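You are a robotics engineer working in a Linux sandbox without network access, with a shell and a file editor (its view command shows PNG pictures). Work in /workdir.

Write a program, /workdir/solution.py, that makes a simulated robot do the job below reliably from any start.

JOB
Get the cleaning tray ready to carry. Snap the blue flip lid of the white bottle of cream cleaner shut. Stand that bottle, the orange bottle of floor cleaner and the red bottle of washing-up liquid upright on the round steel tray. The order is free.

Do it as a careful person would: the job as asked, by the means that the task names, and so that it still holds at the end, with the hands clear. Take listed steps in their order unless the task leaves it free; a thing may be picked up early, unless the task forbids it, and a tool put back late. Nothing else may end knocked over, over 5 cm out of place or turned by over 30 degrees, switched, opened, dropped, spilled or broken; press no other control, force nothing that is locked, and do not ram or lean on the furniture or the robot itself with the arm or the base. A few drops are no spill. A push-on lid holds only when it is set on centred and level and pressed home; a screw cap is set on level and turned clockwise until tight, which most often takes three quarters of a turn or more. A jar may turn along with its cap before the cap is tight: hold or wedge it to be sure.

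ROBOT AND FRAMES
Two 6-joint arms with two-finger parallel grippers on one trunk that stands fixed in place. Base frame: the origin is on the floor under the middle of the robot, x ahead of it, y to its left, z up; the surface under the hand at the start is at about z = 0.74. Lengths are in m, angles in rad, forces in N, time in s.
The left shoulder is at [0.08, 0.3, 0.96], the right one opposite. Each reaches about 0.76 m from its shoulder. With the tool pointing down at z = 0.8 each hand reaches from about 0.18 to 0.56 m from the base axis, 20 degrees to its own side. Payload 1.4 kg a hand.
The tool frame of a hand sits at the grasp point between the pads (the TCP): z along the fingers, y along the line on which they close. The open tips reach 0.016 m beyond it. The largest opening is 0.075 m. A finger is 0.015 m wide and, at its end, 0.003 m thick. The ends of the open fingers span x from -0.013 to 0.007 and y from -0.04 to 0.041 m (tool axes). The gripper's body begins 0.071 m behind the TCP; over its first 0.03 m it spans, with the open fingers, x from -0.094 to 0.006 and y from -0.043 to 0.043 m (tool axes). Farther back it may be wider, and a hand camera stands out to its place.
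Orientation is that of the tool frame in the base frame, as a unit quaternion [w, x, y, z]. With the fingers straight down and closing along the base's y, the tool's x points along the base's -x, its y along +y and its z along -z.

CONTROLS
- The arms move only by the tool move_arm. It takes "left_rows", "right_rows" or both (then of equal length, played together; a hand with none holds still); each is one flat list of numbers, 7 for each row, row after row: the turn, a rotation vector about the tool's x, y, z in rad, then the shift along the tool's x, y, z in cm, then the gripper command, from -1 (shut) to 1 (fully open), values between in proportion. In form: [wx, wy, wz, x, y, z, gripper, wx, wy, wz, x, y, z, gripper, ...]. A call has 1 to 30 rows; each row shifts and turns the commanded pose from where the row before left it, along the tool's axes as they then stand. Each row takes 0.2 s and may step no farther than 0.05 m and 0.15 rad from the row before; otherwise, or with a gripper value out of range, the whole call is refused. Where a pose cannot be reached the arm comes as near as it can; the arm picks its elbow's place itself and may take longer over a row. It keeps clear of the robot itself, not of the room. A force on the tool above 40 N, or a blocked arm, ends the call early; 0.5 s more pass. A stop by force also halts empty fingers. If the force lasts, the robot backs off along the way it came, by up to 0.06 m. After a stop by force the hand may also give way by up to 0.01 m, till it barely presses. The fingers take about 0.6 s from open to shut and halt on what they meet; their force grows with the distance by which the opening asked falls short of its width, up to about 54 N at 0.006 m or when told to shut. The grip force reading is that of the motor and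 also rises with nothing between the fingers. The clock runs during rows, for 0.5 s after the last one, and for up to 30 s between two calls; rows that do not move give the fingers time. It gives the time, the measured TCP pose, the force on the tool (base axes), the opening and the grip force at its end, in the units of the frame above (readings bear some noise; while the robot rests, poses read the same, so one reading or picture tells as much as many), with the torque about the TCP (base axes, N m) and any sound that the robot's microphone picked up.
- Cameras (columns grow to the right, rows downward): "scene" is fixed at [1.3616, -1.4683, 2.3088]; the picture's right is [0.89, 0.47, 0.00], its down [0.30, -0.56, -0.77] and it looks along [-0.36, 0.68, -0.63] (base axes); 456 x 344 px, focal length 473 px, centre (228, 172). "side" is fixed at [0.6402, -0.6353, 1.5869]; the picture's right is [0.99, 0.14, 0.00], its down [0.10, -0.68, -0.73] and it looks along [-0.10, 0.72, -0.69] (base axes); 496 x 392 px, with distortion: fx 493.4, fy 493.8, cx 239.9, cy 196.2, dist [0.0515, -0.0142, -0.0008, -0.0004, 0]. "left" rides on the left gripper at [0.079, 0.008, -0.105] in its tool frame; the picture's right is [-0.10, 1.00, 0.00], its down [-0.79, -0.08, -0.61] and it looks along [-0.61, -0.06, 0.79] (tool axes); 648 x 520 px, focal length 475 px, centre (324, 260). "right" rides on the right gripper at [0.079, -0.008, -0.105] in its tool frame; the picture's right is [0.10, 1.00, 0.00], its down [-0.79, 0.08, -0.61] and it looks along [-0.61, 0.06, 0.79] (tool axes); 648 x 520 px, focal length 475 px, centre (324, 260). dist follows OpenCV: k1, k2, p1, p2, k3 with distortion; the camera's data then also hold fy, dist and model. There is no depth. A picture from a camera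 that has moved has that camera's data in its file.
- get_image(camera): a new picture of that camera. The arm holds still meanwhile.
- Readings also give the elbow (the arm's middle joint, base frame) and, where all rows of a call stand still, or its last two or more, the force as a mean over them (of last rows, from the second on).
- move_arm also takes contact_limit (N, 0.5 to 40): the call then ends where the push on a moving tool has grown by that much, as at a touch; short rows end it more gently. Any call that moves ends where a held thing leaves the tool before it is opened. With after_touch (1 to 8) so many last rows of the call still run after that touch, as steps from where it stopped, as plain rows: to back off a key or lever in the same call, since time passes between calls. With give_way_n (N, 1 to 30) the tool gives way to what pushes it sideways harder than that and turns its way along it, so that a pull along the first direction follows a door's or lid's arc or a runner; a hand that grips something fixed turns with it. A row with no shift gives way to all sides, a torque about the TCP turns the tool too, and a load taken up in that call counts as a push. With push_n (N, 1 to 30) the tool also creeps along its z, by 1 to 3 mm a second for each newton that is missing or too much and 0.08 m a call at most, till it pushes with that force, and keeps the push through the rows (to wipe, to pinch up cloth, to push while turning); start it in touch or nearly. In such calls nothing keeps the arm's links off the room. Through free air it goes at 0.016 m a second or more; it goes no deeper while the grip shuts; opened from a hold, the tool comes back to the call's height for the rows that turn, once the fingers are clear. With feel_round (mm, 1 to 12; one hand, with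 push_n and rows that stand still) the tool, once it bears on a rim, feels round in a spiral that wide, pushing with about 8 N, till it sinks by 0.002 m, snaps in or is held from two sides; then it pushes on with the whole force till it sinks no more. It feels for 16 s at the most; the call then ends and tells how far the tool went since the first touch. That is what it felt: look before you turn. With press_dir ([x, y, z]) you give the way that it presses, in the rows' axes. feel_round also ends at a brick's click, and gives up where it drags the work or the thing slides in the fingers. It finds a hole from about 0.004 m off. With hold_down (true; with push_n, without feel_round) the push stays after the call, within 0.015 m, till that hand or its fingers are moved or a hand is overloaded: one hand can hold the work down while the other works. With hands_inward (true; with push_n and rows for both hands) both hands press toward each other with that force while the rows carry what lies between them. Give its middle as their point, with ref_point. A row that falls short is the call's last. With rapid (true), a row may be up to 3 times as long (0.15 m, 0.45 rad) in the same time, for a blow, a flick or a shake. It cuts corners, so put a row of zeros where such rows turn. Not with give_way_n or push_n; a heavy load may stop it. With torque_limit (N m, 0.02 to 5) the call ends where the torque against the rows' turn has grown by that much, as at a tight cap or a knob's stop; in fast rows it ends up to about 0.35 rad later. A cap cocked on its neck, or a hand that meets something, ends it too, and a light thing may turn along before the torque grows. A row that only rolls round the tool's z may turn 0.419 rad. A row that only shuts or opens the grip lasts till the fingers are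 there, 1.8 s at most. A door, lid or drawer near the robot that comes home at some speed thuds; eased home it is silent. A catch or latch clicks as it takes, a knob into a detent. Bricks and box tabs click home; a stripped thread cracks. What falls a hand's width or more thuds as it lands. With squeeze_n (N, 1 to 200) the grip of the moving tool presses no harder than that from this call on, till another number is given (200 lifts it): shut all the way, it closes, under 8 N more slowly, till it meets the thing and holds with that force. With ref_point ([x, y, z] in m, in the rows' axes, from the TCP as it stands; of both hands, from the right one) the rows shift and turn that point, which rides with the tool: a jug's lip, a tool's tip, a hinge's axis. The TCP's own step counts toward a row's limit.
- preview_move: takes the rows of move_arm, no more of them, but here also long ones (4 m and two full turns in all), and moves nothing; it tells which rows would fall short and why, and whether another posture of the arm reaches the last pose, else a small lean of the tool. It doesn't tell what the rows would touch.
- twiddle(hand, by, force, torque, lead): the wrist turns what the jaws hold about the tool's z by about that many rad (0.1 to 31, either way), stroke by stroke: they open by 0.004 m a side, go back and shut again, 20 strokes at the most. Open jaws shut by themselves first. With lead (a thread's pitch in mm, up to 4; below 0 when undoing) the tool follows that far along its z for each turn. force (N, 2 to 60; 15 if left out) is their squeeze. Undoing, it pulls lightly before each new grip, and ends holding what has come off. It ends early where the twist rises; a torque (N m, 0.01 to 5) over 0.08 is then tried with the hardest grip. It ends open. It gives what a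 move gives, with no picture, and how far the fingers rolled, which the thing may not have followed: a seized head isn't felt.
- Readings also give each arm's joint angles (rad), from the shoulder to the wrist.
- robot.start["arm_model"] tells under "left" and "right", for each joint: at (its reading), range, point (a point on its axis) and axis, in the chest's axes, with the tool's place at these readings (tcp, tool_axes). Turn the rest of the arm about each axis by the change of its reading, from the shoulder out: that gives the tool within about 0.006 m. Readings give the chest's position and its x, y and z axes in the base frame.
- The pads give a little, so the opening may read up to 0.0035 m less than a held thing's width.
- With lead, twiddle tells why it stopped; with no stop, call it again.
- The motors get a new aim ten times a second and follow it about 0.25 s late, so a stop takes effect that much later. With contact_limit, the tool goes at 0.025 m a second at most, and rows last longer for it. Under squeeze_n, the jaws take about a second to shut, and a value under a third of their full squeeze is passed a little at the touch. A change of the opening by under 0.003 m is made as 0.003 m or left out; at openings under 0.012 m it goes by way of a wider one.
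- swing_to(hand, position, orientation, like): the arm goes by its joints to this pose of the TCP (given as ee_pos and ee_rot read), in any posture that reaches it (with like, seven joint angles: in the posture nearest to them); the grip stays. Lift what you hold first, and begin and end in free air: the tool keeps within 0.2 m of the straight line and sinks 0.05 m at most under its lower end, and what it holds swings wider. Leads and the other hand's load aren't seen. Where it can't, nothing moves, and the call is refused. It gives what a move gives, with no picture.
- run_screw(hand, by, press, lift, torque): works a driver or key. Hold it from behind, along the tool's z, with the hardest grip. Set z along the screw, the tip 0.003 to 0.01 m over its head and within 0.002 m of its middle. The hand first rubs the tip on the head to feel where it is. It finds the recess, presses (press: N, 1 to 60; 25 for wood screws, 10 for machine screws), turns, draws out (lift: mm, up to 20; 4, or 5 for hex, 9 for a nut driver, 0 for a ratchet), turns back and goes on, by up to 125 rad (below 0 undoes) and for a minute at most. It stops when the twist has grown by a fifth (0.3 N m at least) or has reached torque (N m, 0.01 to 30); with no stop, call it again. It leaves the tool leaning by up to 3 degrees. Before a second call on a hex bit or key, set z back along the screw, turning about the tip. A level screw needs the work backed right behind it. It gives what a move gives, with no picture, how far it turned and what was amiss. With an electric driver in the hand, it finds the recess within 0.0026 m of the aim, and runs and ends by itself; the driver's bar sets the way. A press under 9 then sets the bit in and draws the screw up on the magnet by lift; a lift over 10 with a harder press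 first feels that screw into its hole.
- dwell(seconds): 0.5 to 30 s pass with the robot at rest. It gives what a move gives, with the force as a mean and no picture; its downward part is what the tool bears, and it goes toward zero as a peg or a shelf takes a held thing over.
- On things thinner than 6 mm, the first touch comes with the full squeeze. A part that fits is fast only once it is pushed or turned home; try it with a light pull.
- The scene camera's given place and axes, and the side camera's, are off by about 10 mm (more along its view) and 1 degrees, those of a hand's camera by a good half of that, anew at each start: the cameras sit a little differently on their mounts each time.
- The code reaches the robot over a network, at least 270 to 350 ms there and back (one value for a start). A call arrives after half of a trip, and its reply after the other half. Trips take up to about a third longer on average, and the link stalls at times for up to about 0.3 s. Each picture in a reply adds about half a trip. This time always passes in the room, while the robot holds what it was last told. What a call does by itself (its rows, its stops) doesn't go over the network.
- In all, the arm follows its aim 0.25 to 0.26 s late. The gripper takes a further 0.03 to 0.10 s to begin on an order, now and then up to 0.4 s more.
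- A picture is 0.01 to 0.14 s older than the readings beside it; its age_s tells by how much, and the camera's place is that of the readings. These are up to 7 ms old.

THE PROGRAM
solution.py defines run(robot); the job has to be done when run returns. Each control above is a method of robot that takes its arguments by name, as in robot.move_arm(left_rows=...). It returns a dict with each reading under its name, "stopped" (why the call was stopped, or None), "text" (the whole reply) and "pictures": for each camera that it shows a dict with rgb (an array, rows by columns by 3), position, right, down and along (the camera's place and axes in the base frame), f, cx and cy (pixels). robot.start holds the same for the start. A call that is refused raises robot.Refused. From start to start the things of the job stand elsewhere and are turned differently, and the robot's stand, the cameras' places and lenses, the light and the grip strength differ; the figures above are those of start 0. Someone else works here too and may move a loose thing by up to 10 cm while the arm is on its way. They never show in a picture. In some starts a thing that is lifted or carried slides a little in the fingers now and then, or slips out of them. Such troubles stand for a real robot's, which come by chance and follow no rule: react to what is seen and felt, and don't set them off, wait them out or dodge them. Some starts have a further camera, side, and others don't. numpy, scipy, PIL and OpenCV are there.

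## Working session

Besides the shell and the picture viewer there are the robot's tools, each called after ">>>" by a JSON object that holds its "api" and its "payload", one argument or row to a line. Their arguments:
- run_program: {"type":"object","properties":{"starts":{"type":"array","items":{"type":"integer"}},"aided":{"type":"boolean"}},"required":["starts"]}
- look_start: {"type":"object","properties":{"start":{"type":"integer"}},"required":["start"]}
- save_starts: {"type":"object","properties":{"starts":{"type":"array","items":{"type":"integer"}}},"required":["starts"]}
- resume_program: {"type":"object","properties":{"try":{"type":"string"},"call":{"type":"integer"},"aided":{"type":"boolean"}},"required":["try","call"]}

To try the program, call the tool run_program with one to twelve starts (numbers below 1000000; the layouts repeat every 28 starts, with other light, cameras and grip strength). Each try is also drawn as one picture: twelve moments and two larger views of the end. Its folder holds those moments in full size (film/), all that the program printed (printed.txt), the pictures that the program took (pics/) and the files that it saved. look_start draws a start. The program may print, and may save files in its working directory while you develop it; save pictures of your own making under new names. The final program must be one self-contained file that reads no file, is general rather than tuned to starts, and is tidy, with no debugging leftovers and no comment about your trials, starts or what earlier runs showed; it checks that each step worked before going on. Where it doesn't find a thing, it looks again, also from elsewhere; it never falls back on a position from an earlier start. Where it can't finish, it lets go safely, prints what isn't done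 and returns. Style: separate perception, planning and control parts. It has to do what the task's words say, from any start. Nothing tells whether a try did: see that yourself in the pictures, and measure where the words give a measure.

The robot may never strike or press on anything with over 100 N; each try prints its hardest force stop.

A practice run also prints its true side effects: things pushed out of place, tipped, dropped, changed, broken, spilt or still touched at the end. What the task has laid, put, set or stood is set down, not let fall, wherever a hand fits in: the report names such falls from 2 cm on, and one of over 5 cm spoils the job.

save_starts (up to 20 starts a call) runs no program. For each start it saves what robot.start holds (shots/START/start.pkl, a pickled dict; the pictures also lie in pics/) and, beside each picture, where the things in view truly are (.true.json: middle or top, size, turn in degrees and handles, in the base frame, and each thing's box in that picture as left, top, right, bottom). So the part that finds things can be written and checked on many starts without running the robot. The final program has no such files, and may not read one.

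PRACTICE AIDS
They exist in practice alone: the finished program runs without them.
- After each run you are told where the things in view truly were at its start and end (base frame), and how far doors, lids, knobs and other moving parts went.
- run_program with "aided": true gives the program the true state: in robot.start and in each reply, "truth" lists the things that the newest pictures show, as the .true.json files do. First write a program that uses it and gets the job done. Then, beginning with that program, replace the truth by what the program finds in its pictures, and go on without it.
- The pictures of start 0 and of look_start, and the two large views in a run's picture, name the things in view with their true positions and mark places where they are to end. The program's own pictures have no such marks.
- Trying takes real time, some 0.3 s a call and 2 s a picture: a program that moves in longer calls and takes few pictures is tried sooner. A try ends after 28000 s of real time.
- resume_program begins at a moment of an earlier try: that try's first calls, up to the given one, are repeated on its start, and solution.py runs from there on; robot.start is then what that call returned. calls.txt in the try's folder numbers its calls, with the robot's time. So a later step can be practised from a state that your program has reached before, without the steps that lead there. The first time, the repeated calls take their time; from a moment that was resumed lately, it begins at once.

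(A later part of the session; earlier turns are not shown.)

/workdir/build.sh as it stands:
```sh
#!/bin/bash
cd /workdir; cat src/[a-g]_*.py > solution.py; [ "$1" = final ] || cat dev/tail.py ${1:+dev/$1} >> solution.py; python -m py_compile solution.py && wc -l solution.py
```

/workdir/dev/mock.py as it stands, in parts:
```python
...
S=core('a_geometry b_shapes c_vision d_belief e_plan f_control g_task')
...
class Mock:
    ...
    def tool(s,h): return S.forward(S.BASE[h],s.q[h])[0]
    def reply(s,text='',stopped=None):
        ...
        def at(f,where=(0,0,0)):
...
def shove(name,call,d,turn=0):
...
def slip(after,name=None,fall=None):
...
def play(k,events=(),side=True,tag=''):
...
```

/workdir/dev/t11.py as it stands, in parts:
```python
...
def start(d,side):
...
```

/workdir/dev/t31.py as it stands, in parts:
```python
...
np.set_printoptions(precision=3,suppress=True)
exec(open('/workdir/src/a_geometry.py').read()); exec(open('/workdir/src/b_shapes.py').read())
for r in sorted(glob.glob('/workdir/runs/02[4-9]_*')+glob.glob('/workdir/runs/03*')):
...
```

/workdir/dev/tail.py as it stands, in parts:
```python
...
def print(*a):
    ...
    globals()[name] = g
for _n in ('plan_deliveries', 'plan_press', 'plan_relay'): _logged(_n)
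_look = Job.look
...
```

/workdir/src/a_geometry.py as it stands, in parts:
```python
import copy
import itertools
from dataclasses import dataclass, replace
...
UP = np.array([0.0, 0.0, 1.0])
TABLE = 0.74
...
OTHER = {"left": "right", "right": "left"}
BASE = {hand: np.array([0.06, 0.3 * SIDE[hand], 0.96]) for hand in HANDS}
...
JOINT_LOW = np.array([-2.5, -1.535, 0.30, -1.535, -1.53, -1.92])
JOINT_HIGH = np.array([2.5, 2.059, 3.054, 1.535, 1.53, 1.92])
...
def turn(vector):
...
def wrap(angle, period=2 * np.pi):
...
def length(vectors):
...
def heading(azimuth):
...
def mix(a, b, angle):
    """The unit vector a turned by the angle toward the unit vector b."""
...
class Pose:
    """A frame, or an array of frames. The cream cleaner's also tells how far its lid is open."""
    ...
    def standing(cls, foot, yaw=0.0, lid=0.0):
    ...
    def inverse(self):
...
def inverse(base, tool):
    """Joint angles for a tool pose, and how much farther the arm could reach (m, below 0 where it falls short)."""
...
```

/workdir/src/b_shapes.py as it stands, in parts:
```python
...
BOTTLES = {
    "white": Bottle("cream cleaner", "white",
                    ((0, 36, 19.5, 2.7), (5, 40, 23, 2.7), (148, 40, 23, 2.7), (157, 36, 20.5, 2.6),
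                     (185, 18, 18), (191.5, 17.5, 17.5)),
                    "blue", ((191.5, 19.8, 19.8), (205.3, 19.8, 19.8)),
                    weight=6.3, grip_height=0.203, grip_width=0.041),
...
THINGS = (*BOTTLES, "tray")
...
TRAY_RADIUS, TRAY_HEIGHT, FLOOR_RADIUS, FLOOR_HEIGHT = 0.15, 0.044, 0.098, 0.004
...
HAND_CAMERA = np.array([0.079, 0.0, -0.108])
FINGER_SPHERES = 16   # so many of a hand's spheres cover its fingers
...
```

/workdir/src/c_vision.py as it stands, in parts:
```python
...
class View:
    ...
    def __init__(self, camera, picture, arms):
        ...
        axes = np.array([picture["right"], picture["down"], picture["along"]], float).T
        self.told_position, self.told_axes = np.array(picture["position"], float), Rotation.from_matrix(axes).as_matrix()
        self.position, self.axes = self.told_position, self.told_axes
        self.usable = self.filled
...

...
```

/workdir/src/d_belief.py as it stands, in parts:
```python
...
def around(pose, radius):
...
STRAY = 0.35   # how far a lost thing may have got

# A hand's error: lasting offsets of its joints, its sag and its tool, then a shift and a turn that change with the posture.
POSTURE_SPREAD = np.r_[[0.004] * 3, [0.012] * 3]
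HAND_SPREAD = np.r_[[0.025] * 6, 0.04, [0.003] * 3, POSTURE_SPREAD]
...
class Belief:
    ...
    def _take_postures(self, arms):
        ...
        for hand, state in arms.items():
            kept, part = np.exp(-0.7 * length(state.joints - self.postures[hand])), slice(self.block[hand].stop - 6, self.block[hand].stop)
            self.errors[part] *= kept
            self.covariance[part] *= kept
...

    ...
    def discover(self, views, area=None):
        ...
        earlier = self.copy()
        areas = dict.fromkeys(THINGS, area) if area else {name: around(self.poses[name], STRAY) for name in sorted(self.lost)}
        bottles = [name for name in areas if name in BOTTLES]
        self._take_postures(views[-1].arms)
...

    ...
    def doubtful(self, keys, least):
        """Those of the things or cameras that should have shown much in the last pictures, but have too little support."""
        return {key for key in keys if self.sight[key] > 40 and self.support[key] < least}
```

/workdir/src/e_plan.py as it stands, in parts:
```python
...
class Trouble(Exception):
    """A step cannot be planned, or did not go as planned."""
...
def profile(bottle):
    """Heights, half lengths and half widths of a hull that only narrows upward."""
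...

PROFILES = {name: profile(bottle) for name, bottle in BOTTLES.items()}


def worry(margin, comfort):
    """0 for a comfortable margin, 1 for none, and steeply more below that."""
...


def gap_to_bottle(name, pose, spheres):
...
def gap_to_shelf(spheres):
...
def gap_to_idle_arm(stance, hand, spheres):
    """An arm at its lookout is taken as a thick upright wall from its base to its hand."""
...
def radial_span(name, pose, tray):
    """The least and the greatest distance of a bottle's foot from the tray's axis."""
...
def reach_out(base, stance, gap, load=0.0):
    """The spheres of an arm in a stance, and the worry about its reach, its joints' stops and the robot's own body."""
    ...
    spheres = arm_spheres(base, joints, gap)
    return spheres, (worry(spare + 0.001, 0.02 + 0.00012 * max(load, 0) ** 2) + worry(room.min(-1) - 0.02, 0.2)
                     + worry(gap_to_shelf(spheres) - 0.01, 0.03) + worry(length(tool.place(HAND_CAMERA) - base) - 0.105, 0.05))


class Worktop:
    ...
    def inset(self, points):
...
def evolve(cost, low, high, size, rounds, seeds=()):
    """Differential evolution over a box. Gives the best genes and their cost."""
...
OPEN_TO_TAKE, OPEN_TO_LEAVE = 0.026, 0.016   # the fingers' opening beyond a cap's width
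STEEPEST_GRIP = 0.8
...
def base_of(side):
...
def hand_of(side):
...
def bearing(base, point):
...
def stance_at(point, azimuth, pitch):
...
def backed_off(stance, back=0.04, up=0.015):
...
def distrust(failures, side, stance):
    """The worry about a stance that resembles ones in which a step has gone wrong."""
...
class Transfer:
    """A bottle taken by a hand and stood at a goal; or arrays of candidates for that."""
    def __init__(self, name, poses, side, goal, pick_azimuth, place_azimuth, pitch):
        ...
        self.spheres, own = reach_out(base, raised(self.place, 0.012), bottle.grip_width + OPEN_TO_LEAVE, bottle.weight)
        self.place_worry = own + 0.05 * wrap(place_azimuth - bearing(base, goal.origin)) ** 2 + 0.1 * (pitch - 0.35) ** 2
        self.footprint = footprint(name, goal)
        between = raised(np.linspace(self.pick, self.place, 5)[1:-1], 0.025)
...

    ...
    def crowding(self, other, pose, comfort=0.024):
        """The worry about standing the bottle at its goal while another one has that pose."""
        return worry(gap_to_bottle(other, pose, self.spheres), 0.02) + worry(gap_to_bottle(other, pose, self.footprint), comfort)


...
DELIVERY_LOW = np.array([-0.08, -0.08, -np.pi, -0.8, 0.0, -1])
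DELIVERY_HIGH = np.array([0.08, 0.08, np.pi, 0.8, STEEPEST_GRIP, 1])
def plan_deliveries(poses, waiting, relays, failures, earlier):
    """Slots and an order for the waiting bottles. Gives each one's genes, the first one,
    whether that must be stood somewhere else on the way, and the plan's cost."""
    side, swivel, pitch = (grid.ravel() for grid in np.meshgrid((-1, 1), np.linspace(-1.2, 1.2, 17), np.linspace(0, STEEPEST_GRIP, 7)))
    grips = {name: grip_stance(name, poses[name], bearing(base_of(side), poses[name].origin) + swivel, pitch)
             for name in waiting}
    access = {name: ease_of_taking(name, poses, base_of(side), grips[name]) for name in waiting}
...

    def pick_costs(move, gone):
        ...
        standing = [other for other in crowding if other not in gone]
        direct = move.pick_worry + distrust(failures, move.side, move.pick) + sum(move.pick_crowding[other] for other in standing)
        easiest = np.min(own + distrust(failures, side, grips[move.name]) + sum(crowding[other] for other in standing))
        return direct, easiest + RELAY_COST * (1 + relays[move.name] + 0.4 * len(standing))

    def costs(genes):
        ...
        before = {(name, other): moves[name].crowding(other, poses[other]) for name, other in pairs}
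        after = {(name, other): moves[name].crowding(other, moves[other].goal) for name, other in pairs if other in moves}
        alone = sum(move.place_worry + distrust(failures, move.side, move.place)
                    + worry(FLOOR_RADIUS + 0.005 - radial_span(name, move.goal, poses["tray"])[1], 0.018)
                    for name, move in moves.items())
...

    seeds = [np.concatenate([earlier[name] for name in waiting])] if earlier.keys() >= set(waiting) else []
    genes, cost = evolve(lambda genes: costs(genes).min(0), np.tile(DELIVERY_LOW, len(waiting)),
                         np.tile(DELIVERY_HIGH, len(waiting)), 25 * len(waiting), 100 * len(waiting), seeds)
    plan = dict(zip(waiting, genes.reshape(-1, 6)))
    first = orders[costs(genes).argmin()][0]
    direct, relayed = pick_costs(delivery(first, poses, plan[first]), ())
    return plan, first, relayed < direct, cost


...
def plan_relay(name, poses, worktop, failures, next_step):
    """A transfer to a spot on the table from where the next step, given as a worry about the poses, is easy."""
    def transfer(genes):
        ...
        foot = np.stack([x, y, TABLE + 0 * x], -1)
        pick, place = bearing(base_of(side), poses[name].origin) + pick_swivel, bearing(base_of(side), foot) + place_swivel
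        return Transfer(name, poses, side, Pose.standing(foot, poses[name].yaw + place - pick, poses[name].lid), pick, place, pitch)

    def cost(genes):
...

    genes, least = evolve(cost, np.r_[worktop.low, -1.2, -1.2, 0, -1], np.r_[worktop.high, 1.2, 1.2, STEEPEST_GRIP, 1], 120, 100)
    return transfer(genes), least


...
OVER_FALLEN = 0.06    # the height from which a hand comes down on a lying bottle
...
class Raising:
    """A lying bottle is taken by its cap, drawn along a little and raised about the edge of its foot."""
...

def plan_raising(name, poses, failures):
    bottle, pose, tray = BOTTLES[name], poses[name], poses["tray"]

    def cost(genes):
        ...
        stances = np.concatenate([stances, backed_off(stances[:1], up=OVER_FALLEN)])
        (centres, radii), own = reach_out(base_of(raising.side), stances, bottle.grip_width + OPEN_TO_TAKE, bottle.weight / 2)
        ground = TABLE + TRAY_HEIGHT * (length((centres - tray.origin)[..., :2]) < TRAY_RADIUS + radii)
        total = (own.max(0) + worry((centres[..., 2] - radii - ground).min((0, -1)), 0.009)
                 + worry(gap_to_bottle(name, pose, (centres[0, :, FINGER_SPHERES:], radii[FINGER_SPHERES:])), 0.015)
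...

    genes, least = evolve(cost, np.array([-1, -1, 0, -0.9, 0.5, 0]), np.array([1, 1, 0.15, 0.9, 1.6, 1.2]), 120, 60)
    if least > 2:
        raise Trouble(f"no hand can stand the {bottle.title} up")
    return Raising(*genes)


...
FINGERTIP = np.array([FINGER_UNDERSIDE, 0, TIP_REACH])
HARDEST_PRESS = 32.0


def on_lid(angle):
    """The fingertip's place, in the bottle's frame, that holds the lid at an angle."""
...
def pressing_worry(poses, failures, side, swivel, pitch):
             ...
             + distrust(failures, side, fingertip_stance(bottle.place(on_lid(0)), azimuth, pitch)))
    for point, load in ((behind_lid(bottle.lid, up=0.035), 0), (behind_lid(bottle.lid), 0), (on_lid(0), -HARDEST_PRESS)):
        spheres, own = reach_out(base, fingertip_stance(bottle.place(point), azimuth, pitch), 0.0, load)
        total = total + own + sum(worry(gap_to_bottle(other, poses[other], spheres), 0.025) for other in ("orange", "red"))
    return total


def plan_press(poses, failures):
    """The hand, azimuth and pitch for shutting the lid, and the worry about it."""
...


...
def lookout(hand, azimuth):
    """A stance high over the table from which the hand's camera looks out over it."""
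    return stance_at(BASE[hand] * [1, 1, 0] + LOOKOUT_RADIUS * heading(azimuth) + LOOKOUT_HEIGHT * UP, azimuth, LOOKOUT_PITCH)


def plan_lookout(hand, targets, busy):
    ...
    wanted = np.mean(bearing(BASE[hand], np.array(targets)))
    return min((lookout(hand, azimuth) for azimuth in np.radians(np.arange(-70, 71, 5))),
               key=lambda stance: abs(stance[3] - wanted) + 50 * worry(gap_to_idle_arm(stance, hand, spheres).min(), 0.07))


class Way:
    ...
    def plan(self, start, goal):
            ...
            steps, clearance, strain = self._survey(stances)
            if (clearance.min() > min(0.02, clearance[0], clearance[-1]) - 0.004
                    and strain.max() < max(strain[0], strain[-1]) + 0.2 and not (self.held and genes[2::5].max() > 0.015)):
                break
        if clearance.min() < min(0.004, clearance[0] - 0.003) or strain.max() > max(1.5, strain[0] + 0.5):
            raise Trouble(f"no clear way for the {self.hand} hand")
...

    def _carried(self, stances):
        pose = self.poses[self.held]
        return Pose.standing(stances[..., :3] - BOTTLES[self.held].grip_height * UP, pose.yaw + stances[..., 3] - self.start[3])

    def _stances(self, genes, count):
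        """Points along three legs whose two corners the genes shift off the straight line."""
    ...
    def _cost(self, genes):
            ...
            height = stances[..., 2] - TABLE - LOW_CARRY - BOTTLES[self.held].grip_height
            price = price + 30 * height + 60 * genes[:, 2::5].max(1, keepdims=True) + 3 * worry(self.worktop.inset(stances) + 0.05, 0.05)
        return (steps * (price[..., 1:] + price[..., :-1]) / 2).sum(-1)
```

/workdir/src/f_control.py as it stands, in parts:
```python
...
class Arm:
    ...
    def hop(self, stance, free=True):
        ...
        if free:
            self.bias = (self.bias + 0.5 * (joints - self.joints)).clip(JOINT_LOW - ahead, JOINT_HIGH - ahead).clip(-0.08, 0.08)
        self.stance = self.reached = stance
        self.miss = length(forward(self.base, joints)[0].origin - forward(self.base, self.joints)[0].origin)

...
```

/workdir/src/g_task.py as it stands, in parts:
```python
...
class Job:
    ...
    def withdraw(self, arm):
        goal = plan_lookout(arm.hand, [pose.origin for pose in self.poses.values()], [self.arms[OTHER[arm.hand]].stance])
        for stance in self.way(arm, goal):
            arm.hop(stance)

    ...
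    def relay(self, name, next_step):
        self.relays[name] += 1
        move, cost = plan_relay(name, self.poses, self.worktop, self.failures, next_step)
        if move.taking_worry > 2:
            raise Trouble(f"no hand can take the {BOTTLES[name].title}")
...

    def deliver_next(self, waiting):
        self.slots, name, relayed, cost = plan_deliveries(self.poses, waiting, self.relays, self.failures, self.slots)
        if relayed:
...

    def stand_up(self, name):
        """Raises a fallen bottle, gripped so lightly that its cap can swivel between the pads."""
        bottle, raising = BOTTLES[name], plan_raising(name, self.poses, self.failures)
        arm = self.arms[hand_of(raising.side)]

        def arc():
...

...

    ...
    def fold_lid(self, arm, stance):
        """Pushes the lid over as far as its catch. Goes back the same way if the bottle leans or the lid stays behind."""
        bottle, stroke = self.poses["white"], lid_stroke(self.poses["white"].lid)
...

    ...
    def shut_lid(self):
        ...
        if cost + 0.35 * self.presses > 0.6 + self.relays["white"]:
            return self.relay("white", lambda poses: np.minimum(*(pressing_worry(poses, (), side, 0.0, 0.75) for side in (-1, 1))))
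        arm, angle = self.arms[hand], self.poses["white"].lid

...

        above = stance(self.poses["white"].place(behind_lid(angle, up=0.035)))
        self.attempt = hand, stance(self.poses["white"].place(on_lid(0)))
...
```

```bash
cd /workdir && cp -r src old/src_041 && cat > /tmp/ed.py <<'EOF'
import re
def sub(f, a, b):
    s = open('src/' + f).read()
    assert s.count(a) == 1, (f, a, s.count(a))
    open('src/' + f, 'w').write(s.replace(a, b))

sub('a_geometry.py', 'import copy\n', '''"""Snaps the cream cleaner's lid shut and stands the three bottles on the tray.

Perception fits outline models of the bottles and the tray to the pictures of all cameras, together with the errors
of the cameras and the hands. Planning chooses hands, grips, places on the tray and ways through the air. Control
moves the soft arms. The job looks, does the next thing that is left to do, and looks again.
"""
import copy
''')

sub('c_vision.py', '''        self.told_position, self.told_axes = np.array(picture["position"], float), Rotation.from_matrix(axes).as_matrix()
''', '''        self.told_position = np.array(picture["position"], float)
        self.told_axes = Rotation.from_matrix(axes).as_matrix()
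''')

sub('d_belief.py', '''# A hand's error: lasting offsets of its joints, its sag and its tool, then a shift and a turn that change with the posture.
''', '''# A hand's error: lasting offsets of its joints, its sag and its tool; then a shift and a turn that change with posture.
''')
sub('d_belief.py', '''            kept, part = np.exp(-0.7 * length(state.joints - self.postures[hand])), slice(self.block[hand].stop - 6, self.block[hand].stop)
''', '''            kept = np.exp(-0.7 * length(state.joints - self.postures[hand]))
            part = slice(self.block[hand].stop - len(POSTURE_SPREAD), self.block[hand].stop)
''')
sub('d_belief.py', '''        areas = dict.fromkeys(THINGS, area) if area else {name: around(self.poses[name], STRAY) for name in sorted(self.lost)}
''', '''        areas = (dict.fromkeys(THINGS, area) if area
                 else {name: around(self.poses[name], STRAY) for name in sorted(self.lost)})
''')
sub('d_belief.py', '''"""Those of the things or cameras that should have shown much in the last pictures, but have too little support."""''',
    '''"""The things or cameras that should have shown much in the last pictures, but have too little support."""''')

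sub('e_plan.py', '''    return spheres, (worry(spare + 0.001, 0.02 + 0.00012 * max(load, 0) ** 2) + worry(room.min(-1) - 0.02, 0.2)
                     + worry(gap_to_shelf(spheres) - 0.01, 0.03) + worry(length(tool.place(HAND_CAMERA) - base) - 0.105, 0.05))
''', '''    return spheres, (worry(spare + 0.001, 0.02 + 0.00012 * max(load, 0) ** 2) + worry(room.min(-1) - 0.02, 0.2)
                     + worry(gap_to_shelf(spheres) - 0.01, 0.03)
                     + worry(length(tool.place(HAND_CAMERA) - base) - 0.105, 0.05))
''')
sub('e_plan.py', '''        self.place_worry = own + 0.05 * wrap(place_azimuth - bearing(base, goal.origin)) ** 2 + 0.1 * (pitch - 0.35) ** 2
''', '''        swivel = wrap(place_azimuth - bearing(base, goal.origin))
        self.place_worry = own + 0.05 * swivel ** 2 + 0.1 * (pitch - 0.35) ** 2
''')
sub('e_plan.py', '''        return worry(gap_to_bottle(other, pose, self.spheres), 0.02) + worry(gap_to_bottle(other, pose, self.footprint), comfort)
''', '''        return (worry(gap_to_bottle(other, pose, self.spheres), 0.02)
                + worry(gap_to_bottle(other, pose, self.footprint), comfort))
''')
sub('e_plan.py', '''    """Slots and an order for the waiting bottles. Gives each one's genes, the first one,
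    whether that must be stood somewhere else on the way, and the plan's cost."""
    side, swivel, pitch = (grid.ravel() for grid in np.meshgrid((-1, 1), np.linspace(-1.2, 1.2, 17), np.linspace(0, STEEPEST_GRIP, 7)))
''', '''    """Slots and an order for the waiting bottles.
    Gives each one's genes, the first one, and whether that must be stood somewhere else on the way."""
    side, swivel, pitch = map(np.ravel, np.meshgrid((-1, 1), np.linspace(-1.2, 1.2, 17),
                                                    np.linspace(0, STEEPEST_GRIP, 7)))
''')
sub('e_plan.py', '''        direct = move.pick_worry + distrust(failures, move.side, move.pick) + sum(move.pick_crowding[other] for other in standing)
''', '''        direct = (move.pick_worry + distrust(failures, move.side, move.pick)
                  + sum(move.pick_crowding[other] for other in standing))
''')
sub('e_plan.py', '''        after = {(name, other): moves[name].crowding(other, moves[other].goal) for name, other in pairs if other in moves}
''', '''        after = {(name, other): moves[name].crowding(other, moves[other].goal)
                 for name, other in pairs if other in moves}
''')
sub('e_plan.py', '''    genes, cost = evolve(lambda genes: costs(genes).min(0), np.tile(DELIVERY_LOW, len(waiting)),
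                         np.tile(DELIVERY_HIGH, len(waiting)), 25 * len(waiting), 100 * len(waiting), seeds)
''', '''    genes = evolve(lambda genes: costs(genes).min(0), np.tile(DELIVERY_LOW, len(waiting)),
                   np.tile(DELIVERY_HIGH, len(waiting)), 25 * len(waiting), 100 * len(waiting), seeds)[0]
''')
sub('e_plan.py', 'return plan, first, relayed < direct, cost', 'return plan, first, relayed < direct')
sub('e_plan.py', '''        pick, place = bearing(base_of(side), poses[name].origin) + pick_swivel, bearing(base_of(side), foot) + place_swivel
        return Transfer(name, poses, side, Pose.standing(foot, poses[name].yaw + place - pick, poses[name].lid), pick, place, pitch)
''', '''        pick = bearing(base_of(side), poses[name].origin) + pick_swivel
        place = bearing(base_of(side), foot) + place_swivel
        goal = Pose.standing(foot, poses[name].yaw + place - pick, poses[name].lid)
        return Transfer(name, poses, side, goal, pick, place, pitch)
''')
sub('e_plan.py', '''    genes, least = evolve(cost, np.r_[worktop.low, -1.2, -1.2, 0, -1], np.r_[worktop.high, 1.2, 1.2, STEEPEST_GRIP, 1], 120, 100)
    return transfer(genes), least
''', '''    low, high = np.r_[worktop.low, -1.2, -1.2, 0, -1], np.r_[worktop.high, 1.2, 1.2, STEEPEST_GRIP, 1]
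    return transfer(evolve(cost, low, high, 120, 100)[0])
''')
sub('e_plan.py', '''        (centres, radii), own = reach_out(base_of(raising.side), stances, bottle.grip_width + OPEN_TO_TAKE, bottle.weight / 2)
''', '''        (centres, radii), own = reach_out(base_of(raising.side), stances, bottle.grip_width + OPEN_TO_TAKE,
                                          bottle.weight / 2)
''')
sub('e_plan.py', '''    for point, load in ((behind_lid(bottle.lid, up=0.035), 0), (behind_lid(bottle.lid), 0), (on_lid(0), -HARDEST_PRESS)):
        spheres, own = reach_out(base, fingertip_stance(bottle.place(point), azimuth, pitch), 0.0, load)
        total = total + own + sum(worry(gap_to_bottle(other, poses[other], spheres), 0.025) for other in ("orange", "red"))
''', '''    points = behind_lid(bottle.lid, up=OVER_LID), behind_lid(bottle.lid), on_lid(0)
    for point, load in zip(points, (0, 0, -HARDEST_PRESS)):
        spheres, own = reach_out(base, fingertip_stance(bottle.place(point), azimuth, pitch), 0.0, load)
        total = total + own + sum(worry(gap_to_bottle(other, poses[other], spheres), 0.025)
                                  for other in BOTTLES if other != "white")
''')
sub('e_plan.py', 'HARDEST_PRESS = 32.0\n', 'OVER_LID = 0.035   # the height from which the fingertip comes down behind the lid\nHARDEST_PRESS = 32.0\n')
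sub('g_task.py', 'behind_lid(angle, up=0.035)', 'behind_lid(angle, up=OVER_LID)')
sub('e_plan.py', '''    return stance_at(BASE[hand] * [1, 1, 0] + LOOKOUT_RADIUS * heading(azimuth) + LOOKOUT_HEIGHT * UP, azimuth, LOOKOUT_PITCH)
''', '''    point = BASE[hand] * [1, 1, 0] + LOOKOUT_RADIUS * heading(azimuth) + LOOKOUT_HEIGHT * UP
    return stance_at(point, azimuth, LOOKOUT_PITCH)
''')
sub('e_plan.py', '''    return min((lookout(hand, azimuth) for azimuth in np.radians(np.arange(-70, 71, 5))),
               key=lambda stance: abs(stance[3] - wanted) + 50 * worry(gap_to_idle_arm(stance, hand, spheres).min(), 0.07))
''', '''
    def cost(stance):
        return abs(stance[3] - wanted) + 50 * worry(gap_to_idle_arm(stance, hand, spheres).min(), 0.07)

    return min((lookout(hand, azimuth) for azimuth in np.radians(np.arange(-70, 71, 5))), key=cost)
''')
sub('e_plan.py', '''            if (clearance.min() > min(0.02, clearance[0], clearance[-1]) - 0.004
                    and strain.max() < max(strain[0], strain[-1]) + 0.2 and not (self.held and genes[2::5].max() > 0.015)):
''', '''            if (clearance.min() > min(0.02, clearance[0], clearance[-1]) - 0.004
                    and strain.max() < max(strain[0], strain[-1]) + 0.2
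                    and not (self.held and genes[2::5].max() > 0.015)):
''')
sub('e_plan.py', '''        return Pose.standing(stances[..., :3] - BOTTLES[self.held].grip_height * UP, pose.yaw + stances[..., 3] - self.start[3])
''', '''        return Pose.standing(stances[..., :3] - BOTTLES[self.held].grip_height * UP,
                             pose.yaw + stances[..., 3] - self.start[3])
''')
sub('e_plan.py', '''            price = price + 30 * height + 60 * genes[:, 2::5].max(1, keepdims=True) + 3 * worry(self.worktop.inset(stances) + 0.05, 0.05)
''', '''            price = (price + 30 * height + 60 * genes[:, 2::5].max(1, keepdims=True)
                     + 3 * worry(self.worktop.inset(stances) + 0.05, 0.05))
''')

sub('f_control.py', '''            self.bias = (self.bias + 0.5 * (joints - self.joints)).clip(JOINT_LOW - ahead, JOINT_HIGH - ahead).clip(-0.08, 0.08)
''', '''            bias = self.bias + 0.5 * (joints - self.joints)
            self.bias = bias.clip(JOINT_LOW - ahead, JOINT_HIGH - ahead).clip(-0.08, 0.08)
''')

sub('g_task.py', '''        goal = plan_lookout(arm.hand, [pose.origin for pose in self.poses.values()], [self.arms[OTHER[arm.hand]].stance])
        for stance in self.way(arm, goal):
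''', '''        places, idle = [pose.origin for pose in self.poses.values()], self.arms[OTHER[arm.hand]]
        for stance in self.way(arm, plan_lookout(arm.hand, places, [idle.stance])):
''')
sub('g_task.py', '"""Pushes the lid over as far as its catch. Goes back the same way if the bottle leans or the lid stays behind."""',
    '"""Pushes the lid over as far as its catch. Goes back if the bottle leans or the lid stays behind."""')
sub('g_task.py', '''            return self.relay("white", lambda poses: np.minimum(*(pressing_worry(poses, (), side, 0.0, 0.75) for side in (-1, 1))))
''', '''            return self.relay("white", plain_pressing_worry)
''')
sub('e_plan.py', '''def plan_press(poses, failures):''', '''def plain_pressing_worry(poses):
    """The worry about the lid for the hand that is better placed, when it comes straight at the bottle."""
    return np.minimum(*(pressing_worry(poses, (), side, 0.0, 0.75) for side in (-1, 1)))


def plan_press(poses, failures):''')
sub('g_task.py', 'move, cost = plan_relay(', 'move = plan_relay(')
sub('g_task.py', 'self.slots, name, relayed, cost = plan_deliveries(', 'self.slots, name, relayed = plan_deliveries(')
EOF
python /tmp/ed.py && awk 'length>120{print FILENAME":"FNR": "$0}' src/*.py; sed -i "s/for _n in ('plan_deliveries', 'plan_press', 'plan_relay'): _logged(_n)/for _n in ('plan_deliveries', 'plan_press'): _logged(_n)/" dev/tail.py; ./build.sh; cat dev/par.sh; grep -n "plan_relay\|plan_deliveries" dev/mock.py dev/t20.py
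```

```text
1972 solution.py
#!/bin/bash
cd /workdir/dev; f=$1; shift
OMP_NUM_THREADS=1 python $f 0 2 "$@" > /tmp/a.txt 2>&1 & OMP_NUM_THREADS=1 python $f 1 2 "$@" > /tmp/b.txt 2>&1; wait; sort -s -k1,1 /tmp/a.txt /tmp/b.txt
```

```bash
cd /workdir && cat dev/mock.py; cat rep.py
```

```text
"""an offline stand-in for the robot: ideal soft arms, flat-shaded pictures, scripted troubles"""
from off import *
from t15 import poses_of
import time
S=core('a_geometry b_shapes c_vision d_belief e_plan f_control g_task')
np.set_printoptions(precision=3,suppress=True,linewidth=200)
COL=dict(white=(225,225,215),orange=(230,130,30),red=(200,30,30),blue=(30,70,170))
class Mock:
    class Refused(Exception):pass
    def __init__(s,k,events=(),side=True):
        s.P={n:S.Pose(p.origin,p.axes,S.LID_AJAR*(n=='white')) for n,p in poses_of(k).items()}
        st=pickle.load(open(f'/workdir/shots/{k}/start.pkl','rb'));s.cams={c:dict(p,dist=None) for c,p in st['pictures'].items() if side or c!='side'}
        s.q={};s.gap={h:.075 for h in S.HANDS};s.held=None;s.n=0;s.events=list(events);s.mount={};s.notes=[];s.cmd={};s.since=0
        for h in S.HANDS:
            a,m=st[f'{h}_joint angles'],-S.SIDE[h];s.q[h]=s.cmd[h]=np.array([m*a[0],a[1],a[3],a[4],m*(np.pi/2-a[5]),m*a[6]])
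            p=s.cams[h];s.mount[h]=s.tool(h).inverse()@S.Pose(np.array(p['position']),np.array([p['right'],p['down'],p['along']]).T)
        s.start=dict(s.reply(),pictures=s.cams)
    def tool(s,h): return S.forward(S.BASE[h],s.q[h])[0]
    def reply(s,text='',stopped=None):
        r=dict(text=text,stopped=stopped,time_s=s.n)
        for h,q in s.q.items():
            m=-S.SIDE[h];r[f'{h}_joint angles']=[m*q[0],q[1],0,q[2],q[3],np.pi/2-m*q[4],m*q[5]];r[f'{h}_finger_gap']=s.gap[h];r[f'{h}_ft_force']=[0,0,0]
        return r
    def note(s,x):
        if not s.notes or s.notes[-1][1]!=x: s.notes.append((s.n,x))
    def ground(s,p):
        r=S.length((p-s.P['tray'].origin)[...,:2]);return .74+np.where(r<.15,np.interp(r,[.098,.15],[.004,.044]),0)
    def sunk(s,n,pose):
        pts=pose.place(np.vstack(S.BODY_PIECES[n]));return (s.ground(pts)-pts[:,2]).max()
    def solve(s,h):
        cmd=s.cmd[h];b=S.BASE[h];text='';q0=s.q[h];near=S.length(s.tool(h).origin-s.P['white'].place(S.LID_PIVOT))<.07
        def at(f,where=(0,0,0)):
            q=cmd
            for _ in range(3):q=cmd-S.lead_for(b,q,f*S.UP,where)
            return q-np.clip(q-q0,-S.Arm.FRICTION,S.Arm.FRICTION)
        if s.held and s.held[0]==h:
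            _,n,g=s.held;w=S.BOTTLES[n].weight
            for f in np.arange(w,-40,-.1):
                s.q[h]=at(f);s.P[n]=s.tool(h)@g
                if s.sunk(n,s.P[n])<=0:break
            if f<-8:s.note(f'pressed {n}')
        else:
            s.q[h]=at(0);W=s.P['white'];tip=lambda:W.inverse().place(s.tool(h).place(S.FINGERTIP))-S.LID_PIVOT
            t=tip()
            if s.gap[h]<.005 and near and W.tilt<.1:
                for f in np.arange(0,-40,-.5):
                    s.q[h]=at(f,S.FINGERTIP);t=tip();r=S.length(t[1:]);a=np.arctan2(t[2],-t[1])%(2*np.pi)-np.arcsin(min(.0107/r,1))
                    if a>.08 and a<4:break
                    if t[2]>.02:break
                if r<.042 or f<0:
                    lid=min(W.lid,a)
                    if f<-11 and lid>0:lid=0;text='heard: click'
                    s.P['white']=S.replace(W,lid=lid)
        sph=S.arm_spheres(b,s.q[h],s.gap[h])
        for n in S.BOTTLES:
            if s.held and s.held[1]==n:continue
            k=slice(16,None) if S.length(s.tool(h).origin-s.P[n].place(S.UP*.22))<.07 else slice(None)
            if S.gap_to_bottle(n,s.P[n],(sph[0][k],sph[1][k]))<-.003:s.note(f'{h} HIT {n}')
            if s.held and s.P[s.held[1]].tilt<.3 and S.gap_to_bottle(n,s.P[n],S.footprint(s.held[1],s.P[s.held[1]]))<-.002:s.note(f'load HIT {n}')
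        if (sph[0][:,2]-sph[1]).min()<.738:s.note(f'{h} HIT table')
        return text
    def tick(s):
        s.n+=1;s.since=s.since+1 if s.held else 0
        for e in list(s.events):
            if e(s):s.events.remove(e)
    def swing_to(s,hand,position,orientation,like):
        s.tick();a,m=like,-S.SIDE[hand];s.cmd[hand]=np.array([m*a[0],a[1],a[3],a[4],m*(np.pi/2-a[5]),m*a[6]]);return s.reply(s.solve(hand))
    def move_arm(s,**k):
        s.tick();h=[x for x in k if x.endswith('_rows')][0][:-5];g=(k[h+'_rows'][-1]+1)/2*.075
        if s.held and s.held[0]==h and g>s.gap[h]:
            n=s.held[1];p=s.P[n];s.held=None
            if s.sunk(n,p)<-.005 or .1<p.tilt<1.3:s.note(f'DROP {n} {s.sunk(n,p):.3f} tilt {p.tilt:.2f}')
            if p.tilt<.2:s.P[n]=S.Pose.standing([*p.origin[:2],s.ground(p.origin)],p.yaw,p.lid)
        if g==0:
            for n,b in S.BOTTLES.items():
                c=s.tool(h).inverse().place(s.P[n].place(b.grip_height*S.UP))
                if S.length(c)<.014 and s.gap[h]>b.grip_width:s.held=(h,n,s.tool(h).inverse()@s.P[n]);g=b.grip_width
        s.gap[h]=g;return s.reply()
    def dwell(s,seconds): s.tick();return s.reply()
    def get_image(s,camera):
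        s.tick();p=dict(s.cams[camera])
        if camera in S.HANDS:
            c=s.tool(camera)@s.mount[camera];p.update(position=c.origin,right=c.axes[:,0],down=c.axes[:,1],along=c.axes[:,2])
        v=S.View(camera,p,{});im=np.full((*v.size[::-1],3),(120,140,110),np.uint8)
        def fill(pts,col):
            if v.depth(pts).min()>.01:cv2.fillConvexPoly(im,np.rint(np.clip(S.Polygon(v,pts).corners,-9e3,9e3)*16).astype(np.int32),col,cv2.LINE_AA,4)
        for r,col in zip(S.TRAY_RINGS,((70,70,75),(150,140,140))):fill(s.P['tray'].place(r),col)
        for n in sorted(S.BOTTLES,key=lambda n:-S.length((s.P[n].origin-v.position)[:2])):
            for pcs,paint in ((S.BODY_PIECES[n],S.BOTTLES[n].paint),(S.CAP_PIECES[n]+(S.lid_pieces(s.P[n].lid) if n=='white' else []),S.BOTTLES[n].cap_paint)):
                for pc in pcs:fill(s.P[n].place(pc),COL[paint])
        if camera in S.HANDS:
            for pc in S.finger_pieces(s.gap[camera]):fill(s.tool(camera).place(pc),(25,25,25))
        p['rgb']=im;s.im=im;return dict(pictures={camera:p})
    def verdict(s):
        T=s.P['tray'];ok=s.P['white'].lid==0 and all(s.P[n].tilt<.1 and S.radial_span(n,s.P[n],T)[1]<.112 for n in S.BOTTLES) and not s.held
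        return f"{'OK' if ok else 'FAIL'} calls {s.n} {s.notes}"
def shove(name,call,d,turn=0):
    def e(m):
        if m.n>=call and not (m.held and m.held[1]==name):p=m.P[name];m.P[name]=S.Pose.standing(p.origin+[*d,0],p.yaw+turn,p.lid);m.note(f'moved {name}');return True
    return e
def lying(n,p,az,shift=(0,0)):
    z=S.heading(az);x=S.heading(az+np.pi/2);w=S.PROFILES[n][2][0]
    return S.Pose(np.array([p.origin[0]+shift[0],p.origin[1]+shift[1],.74+w]),np.stack([x,np.cross(z,x),z],1),p.lid)
def slip(after,name=None,fall=None):
    def e(m):
        if m.held and m.since>=after and name in (None,m.held[1]):
            h,n,_=m.held;p=m.P[n];m.held=None;m.gap[h]=0;m.solve(h);m.note(f'slip {n}')
            m.P[n]=S.Pose.standing([*p.origin[:2],m.ground(p.origin)],p.yaw,p.lid) if fall is None else lying(n,p,fall);return True
    return e
def play(k,events=(),side=True,tag=''):
    m=Mock(k,events,side);msgs=[];S.print=lambda *a:msgs.append(f'{m.n} {a[0]}');t=time.time();S.run(m);print(f'{k:02d}{tag}',m.verdict(),msgs,f'{time.time()-t:.0f}s',flush=True);return m
if __name__=='__main__':
    for args in eval(sys.argv[3])[int(sys.argv[1])::int(sys.argv[2])]: play(*args)
"""rep.py run [from [to [things]]]: the dev log, with only some things' columns"""
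import sys,glob,re
run=sys.argv[1];a=int(sys.argv[2]) if len(sys.argv)>2 else 0;b=int(sys.argv[3]) if len(sys.argv)>3 else 9999;th=sys.argv[4] if len(sys.argv)>4 else 'wort'
n=0
for l in open(glob.glob(f'/workdir/runs/{run}')[0]+'/log.txt'):
    l=l.rstrip();m=re.search(r'#(\d+)',l)
    if m:n=int(m.group(1))
    if not a<=n<=b: continue
    if ' look ' in l:
        if th=='-':continue
        l=' | '.join(p for k,p in enumerate(l.split(' | ')) if k==0 or p[0] in th and p[1]==' ' or p.startswith('off') or '[\'' in p)
        l=re.sub(r' +\d+\.\ds$','',l)
    l=l.replace('(the readings are from after the stop)','').replace('; the commanded pose is now the measured one','').replace('the force on the tool passed its limit','force')
    print(l[:230])
```

```bash
cd /workdir/dev && timeout 560 ./par.sh mock.py "[(0,[slip(12)]),(2,[shove('orange',150,(.03,.08),.4)],False),(5,[slip(14,None,2.)]),(7,[shove('tray',250,(-.05,.05),0)]),(11,[shove('white',40,(.07,-.07),.5)]),(13,[shove('white',70,(-.05,.08),-.5)],False),(17,[shove('red',200,(-.07,.07),1.)]),(24,)]"
```

```text
00 OK calls 477 [(194, 'slip white')] ['194 Trouble: the bottle slipped out.', '477 Done.'] 65s
02 OK calls 446 [(150, 'moved orange')] ['157 Trouble: not where it was: orange.', '446 Done.'] 55s
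05 FAIL calls 356 [(200, 'slip white')] ['203 Trouble: the bottle slipped out.', '261 Trouble: no hand can stand the cream cleaner up.', '266 Trouble: no hand can stand the cream cleaner up.', '271 Trouble: no hand can stand the cream cleaner up.', '276 Trouble: no hand can stand the cream cleaner up.', '281 Trouble: no hand can stand the cream cleaner up.', '286 Trouble: no hand can stand the cream cleaner up.', '291 Trouble: no hand can stand the cream cleaner up.', '296 Trouble: no hand can stand the cream cleaner up.', '301 Trouble: no hand can stand the cream cleaner up.', '306 Trouble: no hand can stand the cream cleaner up.', '311 Trouble: no hand can stand the cream cleaner up.', '316 Trouble: no hand can stand the cream cleaner up.', '321 Trouble: no hand can stand the cream cleaner up.', '326 Trouble: no hand can stand the cream cleaner up.', '331 Trouble: no hand can stand the cream cleaner up.', '336 Trouble: no hand can stand the cream cleaner up.', '341 Trouble: no hand can stand the cream cleaner up.', '346 Trouble: no hand can stand the cream cleaner up.', '351 Trouble: no hand can stand the cream cleaner up.', '356 Trouble: no hand can stand the cream cleaner up.', '356 Not done: the cream cleaner does not stand on the tray; the floor cleaner does not stand on the tray; the washing-up liquid does not stand on the tray.'] 93s
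07 OK calls 563 [(250, 'moved tray')] ['255 Trouble: not where it was: tray.', '563 Done.'] 77s
11 OK calls 546 [(40, 'moved white')] ['546 Done.'] 69s
13 OK calls 456 [(70, 'moved white'), (220, 'load HIT white')] ['79 Trouble: not where it was: white.', '94 Trouble: no hand can take the cream cleaner.', '98 Trouble: no hand can take the cream cleaner.', '456 Done.'] 54s
17 OK calls 563 [(200, 'moved red')] ['202 Trouble: not where it was: red.', '563 Done.'] 68s
24 OK calls 559 [] ['559 Done.'] 64s
```

```bash
cd /workdir/dev && cat > t35.py <<'EOF'
from mock import *
import mock
S.MOST_STEPS=5
orig=S.plan_raising
def pr(name,poses,failures):
    print({n:(p.origin.round(3),p.axes[:,2].round(2)) for n,p in poses.items()})
    far={n:(p if n in(name,'tray') else S.Pose.standing([2,2,.74])) for n,p in poses.items()}
    try: orig(name,far,failures);print('alone ok')
    except S.Trouble: print('alone not ok')
    return orig(name,poses,failures)
S.plan_raising=pr
play(5,[slip(14,None,2.)])
S.MOST_STEPS=2
m=play(13,[shove('white',70,(-.05,.08),-.5)],False)
print({n:(p.origin.round(3),round(float(p.yaw),2)) for n,p in m.P.items()})
EOF
timeout 500 python t35.py; cat t34.py
```

```text
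{'white': (array([ 0.552, -0.222,  0.764]), array([-0.42,  0.91, -0.  ])), 'orange': (array([ 0.492, -0.043,  0.74 ]), array([0., 0., 1.])), 'red': (array([0.587, 0.215, 0.74 ]), array([-0., -0.,  1.])), 'tray': (array([ 0.775, -0.021,  0.741]), array([ 0., -0.,  1.]))}
alone ok
05 FAIL calls 261 [(200, 'slip white')] ['203 Trouble: the bottle slipped out.', '261 Trouble: no hand can stand the cream cleaner up.', '261 Not done: the cream cleaner does not stand on the tray; the floor cleaner does not stand on the tray; the washing-up liquid does not stand on the tray.'] 59s
13 FAIL calls 90 [(70, 'moved white')] ['79 Trouble: not where it was: white.', "90 Not done: the cream cleaner's lid is not shut; the cream cleaner does not stand on the tray; the floor cleaner does not stand on the tray; the washing-up liquid does not stand on the tray."] 16s
{'white': (array([0.429, 0.18 , 0.74 ]), -1.15), 'orange': (array([0.409, 0.2  , 0.74 ]), 0.99), 'red': (array([0.369, 0.496, 0.74 ]), 1.83), 'tray': (array([0.685, 0.443, 0.74 ]), -1.75)}
from looks import *
np.set_printoptions(precision=3,suppress=True,linewidth=200)
for f in sorted(glob.glob('/workdir/dev/fallen/*.pkl')):
    P={n:S.Pose(*p) for n,p in pickle.load(open(f,'rb')).items()}; name=[n for n in P if P[n].tilt>1][0]
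    ev=S.evolve; c=[]
    S.evolve=lambda *a:(c.append(ev(*a)),c[-1])[1]
    try: r=S.plan_raising(name,P,[]); print(f[-12:-4],name,np.array(list(vars(r).values())),round(c[0][1],2),r.arc(name,P[name])[1][[0,7,12]].ravel())
    except S.Trouble as e: print(f[-12:-4],e,c)
    S.evolve=ev
```

```bash
cd /workdir && cat > /tmp/ed.py <<'EOF'
def sub(f, a, b):
    s = open('src/' + f).read()
    assert s.count(a) == 1, (f, a, s.count(a))
    open('src/' + f, 'w').write(s.replace(a, b))
sub('e_plan.py', '''def plan_raising(name, poses, failures):
''', '''def plan_raising(name, poses, failures):
    """The best way to stand a fallen bottle up, and the worry about it."""
''')
sub('e_plan.py', '''    if least > 2:
        raise Trouble(f"no hand can stand the {bottle.title} up")
    return Raising(*genes)
''', '''    return Raising(*genes), least
''')
sub('e_plan.py', '''def worry(margin, comfort):''', '''HOPELESS = 2.0   # a step that causes more worry than this is not tried


def worry(margin, comfort):''')
sub('e_plan.py', '''PROFILES = {name: profile(bottle) for name, bottle in BOTTLES.items()}


HOPELESS''', '''PROFILES = {name: profile(bottle) for name, bottle in BOTTLES.items()}
HOPELESS''')
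sub('g_task.py', 'if move.taking_worry > 2:', 'if move.taking_worry > HOPELESS:')
sub('g_task.py', '''    def stand_up(self, name):
        """Raises a fallen bottle, gripped so lightly that its cap can swivel between the pads."""
        bottle, raising = BOTTLES[name], plan_raising(name, self.poses, self.failures)
        arm = self.arms[hand_of(raising.side)]
''', '''    def clear_around(self, name):
        """Stands the bottle that is nearest to a fallen one's cap farther off."""
        cap = self.poses[name].place(BOTTLES[name].grip_height * UP)

        def nearness(pose):
            return worry(length((pose.origin - cap)[..., :2]) - 0.15, 0.15)

        near = [other for other in BOTTLES if other not in self.fallen() and nearness(self.poses[other]) > 0.1]
        if not near:
            raise Trouble(f"no hand can stand the {BOTTLES[name].title} up")
        nearest = max(near, key=lambda other: nearness(self.poses[other]))
        self.relay(nearest, lambda poses: nearness(poses[nearest]))

    def stand_up(self, name):
        """Raises a fallen bottle, gripped so lightly that its cap can swivel between the pads."""
        raising, cost = plan_raising(name, self.poses, self.failures)
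        if cost > HOPELESS:
            return self.clear_around(name)
        bottle, arm = BOTTLES[name], self.arms[hand_of(raising.side)]
''')
EOF
python /tmp/ed.py && ./build.sh && cd dev && timeout 560 ./par.sh mock.py "[(5,[slip(14,None,2.)]),(5,[slip(14,None,1.8)],False),(3,[slip(14,None,0.5)]),(9,[slip(14,None,-2.)])]" | cut -c1-900
```

```text
1987 solution.py
03 FAIL calls 2113 [(192, 'slip white')] ['195 Trouble: the bottle slipped out.', '2113 Not done: the cream cleaner does not stand on the tray; the floor cleaner does not stand on the tray; the washing-up liquid does not stand on the tray.'] 214s
05 FAIL calls 586 [(200, 'slip white'), (293, 'load HIT white'), (427, 'DROP white -0.340 tilt 1.95')] ['203 Trouble: the bottle slipped out.', '407 Trouble: the bottle slipped out.', '456 Trouble: not found: white.', '499 Trouble: not found: white.', '542 Trouble: not found: white.', '581 Trouble: not found: white.', '586 Not done: the cream cleaner does not stand on the tray; the floor cleaner does not stand on the tray; the washing-up liquid does not stand on the tray.'] 117s
05 FAIL calls 536 [(178, 'slip white'), (263, 'load HIT white'), (385, 'DROP white -0.293 tilt 1.38')] ['179 Trouble: the bottle slipped out.', '367 Trouble: the bottle slipped out.', '413 Trouble: not found: white.', '454 Trouble: not found: white.', '495 Trouble: not found: white.', '532 Trouble: not found: white.', '536 Not done: the cream cleaner does not stand on the tray; the floor cleaner does not stand on the tray; the washing-up liquid does not stand on the tray.'] 99s
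09 FAIL calls 475 [(186, 'slip white'), (316, 'DROP white -0.321 tilt 1.51')] ['189 Trouble: the bottle slipped out.', '297 Trouble: the bottle slipped out.', '345 Trouble: not found: white.', '388 Trouble: not found: white.', '431 Trouble: not found: white.', '470 Trouble: not found: white.', '475 Not done: the cream cleaner does not stand on the tray; the floor cleaner does not stand on the tray; the washing-up liquid does not stand on the tray.'] 70s
```

```bash
cd /workdir && cat > /tmp/ed.py <<'EOF'
def sub(f, a, b):
    s = open('src/' + f).read()
    assert s.count(a) == 1, (f, a, s.count(a))
    open('src/' + f, 'w').write(s.replace(a, b))
def between(f, a, b, new):
    s = open('src/' + f).read()
    i, j = s.index(a), s.index(b)
    assert s.count(a) == 1 and i < j
    open('src/' + f, 'w').write(s[:i] + new + s[j:])
between('e_plan.py', '''
def plan_raising(''', '''    genes, least = evolve(cost, np.array([-1, -1, 0, -0.9''', '''    def sweep(self, name, pose):
        """The spheres of the arm and of the bottle at each stage, and the worry about the arm's reach."""
        bottle, (feet, stances) = BOTTLES[name], self.arc(name, pose)
        body = np.stack([feet + share * (stances[..., :3] - feet) for share in (0.15, 0.6)], -2)[2:]
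        stances = np.concatenate([stances, backed_off(stances[:1], up=OVER_FALLEN)])
        arm, own = reach_out(base_of(self.side), stances, bottle.grip_width + OPEN_TO_TAKE, bottle.weight / 2)
        return (arm, (body, bottle.half_length)), own.max(0)


def hindrance(name, pose, sweep):
    """The worry that a bottle is in the way of a raising."""
    return sum(worry(gap_to_bottle(name, pose, spheres).min(0), 0.02) for spheres in sweep)


def plan_raising(name, poses, others, failures):
    """The best way to stand a fallen bottle up among some other bottles, and the worry about it."""
    pose, tray = poses[name], poses["tray"]

    def cost(genes):
        raising = Raising(*genes.T)
        sweep, own = raising.sweep(name, pose)
        centres, radii = sweep[0]
        ground = TABLE + TRAY_HEIGHT * (length((centres - tray.origin)[..., :2]) < TRAY_RADIUS + radii)
        return (own + worry((centres[..., 2] - radii - ground).min((0, -1)), 0.009)
                + worry(gap_to_bottle(name, pose, (centres[0, :, FINGER_SPHERES:], radii[FINGER_SPHERES:])), 0.015)
                + worry(radial_span(name, raising.goal(name, pose), tray)[0] - TRAY_RADIUS - 0.005, 0.03)
                + raising.pull + 0.3 * raising.veer ** 2 + 0.2 * (raising.last_pitch - 0.6) ** 2
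                + distrust(failures, raising.side, raising.arc(name, pose, 2)[1][0])
                + sum(hindrance(other, poses[other], sweep) for other in others))

''')
between('g_task.py', '    def clear_around(', '''        bottle, arm = BOTTLES[name], self.arms[hand_of(raising.side)]
''', '''    def clear_around(self, name):
        """Moves the standing bottle that most hinders the raising of a fallen one."""
        standing = [other for other in BOTTLES if other not in self.fallen()]
        raising, cost = plan_raising(name, self.poses, set(self.fallen()) - {name}, self.failures)
        if cost > HOPELESS or not standing:
            raise Trouble(f"no hand can stand the {BOTTLES[name].title} up")
        sweep = [(centres[:, None], radii) for centres, radii in raising.sweep(name, self.poses[name])[0]]
        worst = max(standing, key=lambda other: hindrance(other, self.poses[other], sweep)[0])
        self.relay(worst, lambda poses: hindrance(worst, poses[worst], sweep))

    def stand_up(self, name):
        """Raises a fallen bottle, gripped so lightly that its cap can swivel between the pads."""
        raising, cost = plan_raising(name, self.poses, BOTTLES.keys() - {name}, self.failures)
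        if cost > HOPELESS:
            return self.clear_around(name)
''')
s=open('dev/mock.py').read()
s=s.replace('''            _,n,g=s.held;w=S.BOTTLES[n].weight
            for f in''','''            _,n,g=s.held;w=S.BOTTLES[n].weight
            if s.light:
                s.q[h]=at(.45*w);p=s.P[n];B=S.BOTTLES[n];cap=s.tool(h).origin;half=B.half_width
                ang=np.linspace(0,np.pi/2,200);a=np.interp(cap[2]-.74,np.maximum.accumulate(B.grip_height*np.sin(ang)+half*np.cos(ang)*ang.clip(0,1)**0*np.where(ang>1.3,0,1)),ang)
                d=s.lie;z=S.mix(d,S.UP,np.array(a));ax=S.turn(np.cross(p.axes[:,2],z))@p.axes
                s.P[n]=S.Pose(cap-B.grip_height*ax[:,2],ax,p.lid);s.held=(h,n,s.tool(h).inverse()@s.P[n]);return ''
            for f in''')
s=s.replace("s.since=0\n","s.since=0;s.light=False\n",1)
s=s.replace("        if s.held and s.held[0]==h and g>s.gap[h]:","        s.light=k.get('squeeze_n',1 if s.light else 200)<100\n        if s.held and s.held[0]==h and g==0:return s.reply()\n        if s.held and s.held[0]==h and g>s.gap[h]:")
s=s.replace("s.held=(h,n,s.tool(h).inverse()@s.P[n]);g=b.grip_width","s.held=(h,n,s.tool(h).inverse()@s.P[n]);g=b.grip_width;s.lie=s.P[n].axes[:,2]")
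open('dev/mock.py','w').write(s)
EOF
python /tmp/ed.py && ./build.sh && grep -n "def goal" -A 16 src/e_plan.py && cd dev && timeout 560 ./par.sh mock.py "[(5,[slip(14,None,2.)]),(5,[slip(14,None,1.6)],False),(3,[slip(14,None,0.5)]),(9,[slip(14,None,-2.)])]" | cut -c1-700
```

```text
1993 solution.py
339:    def goal(self, name, pose):
340-        upright = turn(np.pi / 2 * np.cross(pose.axes[:, 2], UP)) @ pose.axes
341-        return Pose.standing(self.arc(name, pose, 2)[0][-1], azimuth_of(upright[:, 0]) + self.veer, pose.lid)
342-
343-    def sweep(self, name, pose):
344-        """The spheres of the arm and of the bottle at each stage, and the worry about the arm's reach."""
345-        bottle, (feet, stances) = BOTTLES[name], self.arc(name, pose)
346-        body = np.stack([feet + share * (stances[..., :3] - feet) for share in (0.15, 0.6)], -2)[2:]
347-        stances = np.concatenate([stances, backed_off(stances[:1], up=OVER_FALLEN)])
348-        arm, own = reach_out(base_of(self.side), stances, bottle.grip_width + OPEN_TO_TAKE, bottle.weight / 2)
349-        return (arm, (body, bottle.half_length)), own.max(0)
350-
351-
352-def hindrance(name, pose, sweep):
353-    """The worry that a bottle is in the way of a raising."""
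354-    return sum(worry(gap_to_bottle(name, pose, spheres).min(0), 0.02) for spheres in sweep)
355-
03 FAIL calls 348 [(192, 'slip white')] ['195 Trouble: the bottle slipped out.', '253 Trouble: no hand can stand the cream cleaner up.', '258 Trouble: no hand can stand the cream cleaner up.', '263 Trouble: no hand can stand the cream cleaner up.', '268 Trouble: no hand can stand the cream cleaner up.', '273 Trouble: no hand can stand the cream cleaner up.', '278 Trouble: no hand can stand the cream cleaner up.', '283 Trouble: no hand can stand the cream cleaner up.', '288 Trouble: no hand can stand the cream cleaner up.', '293 Trouble: no hand can stand the cream cleaner up.', '298 Trouble: no hand can stand the cream cleaner up.', '303 Trouble: no hand can stand the cream cleaner up.', '30
05 OK calls 701 [(200, 'slip white'), (291, 'load HIT white')] ['203 Trouble: the bottle slipped out.', '701 Done.'] 105s
05 OK calls 625 [(178, 'slip white')] ['179 Trouble: the bottle slipped out.', '625 Done.'] 83s
09 OK calls 587 [(186, 'slip white')] ['189 Trouble: the bottle slipped out.', '587 Done.'] 98s
```

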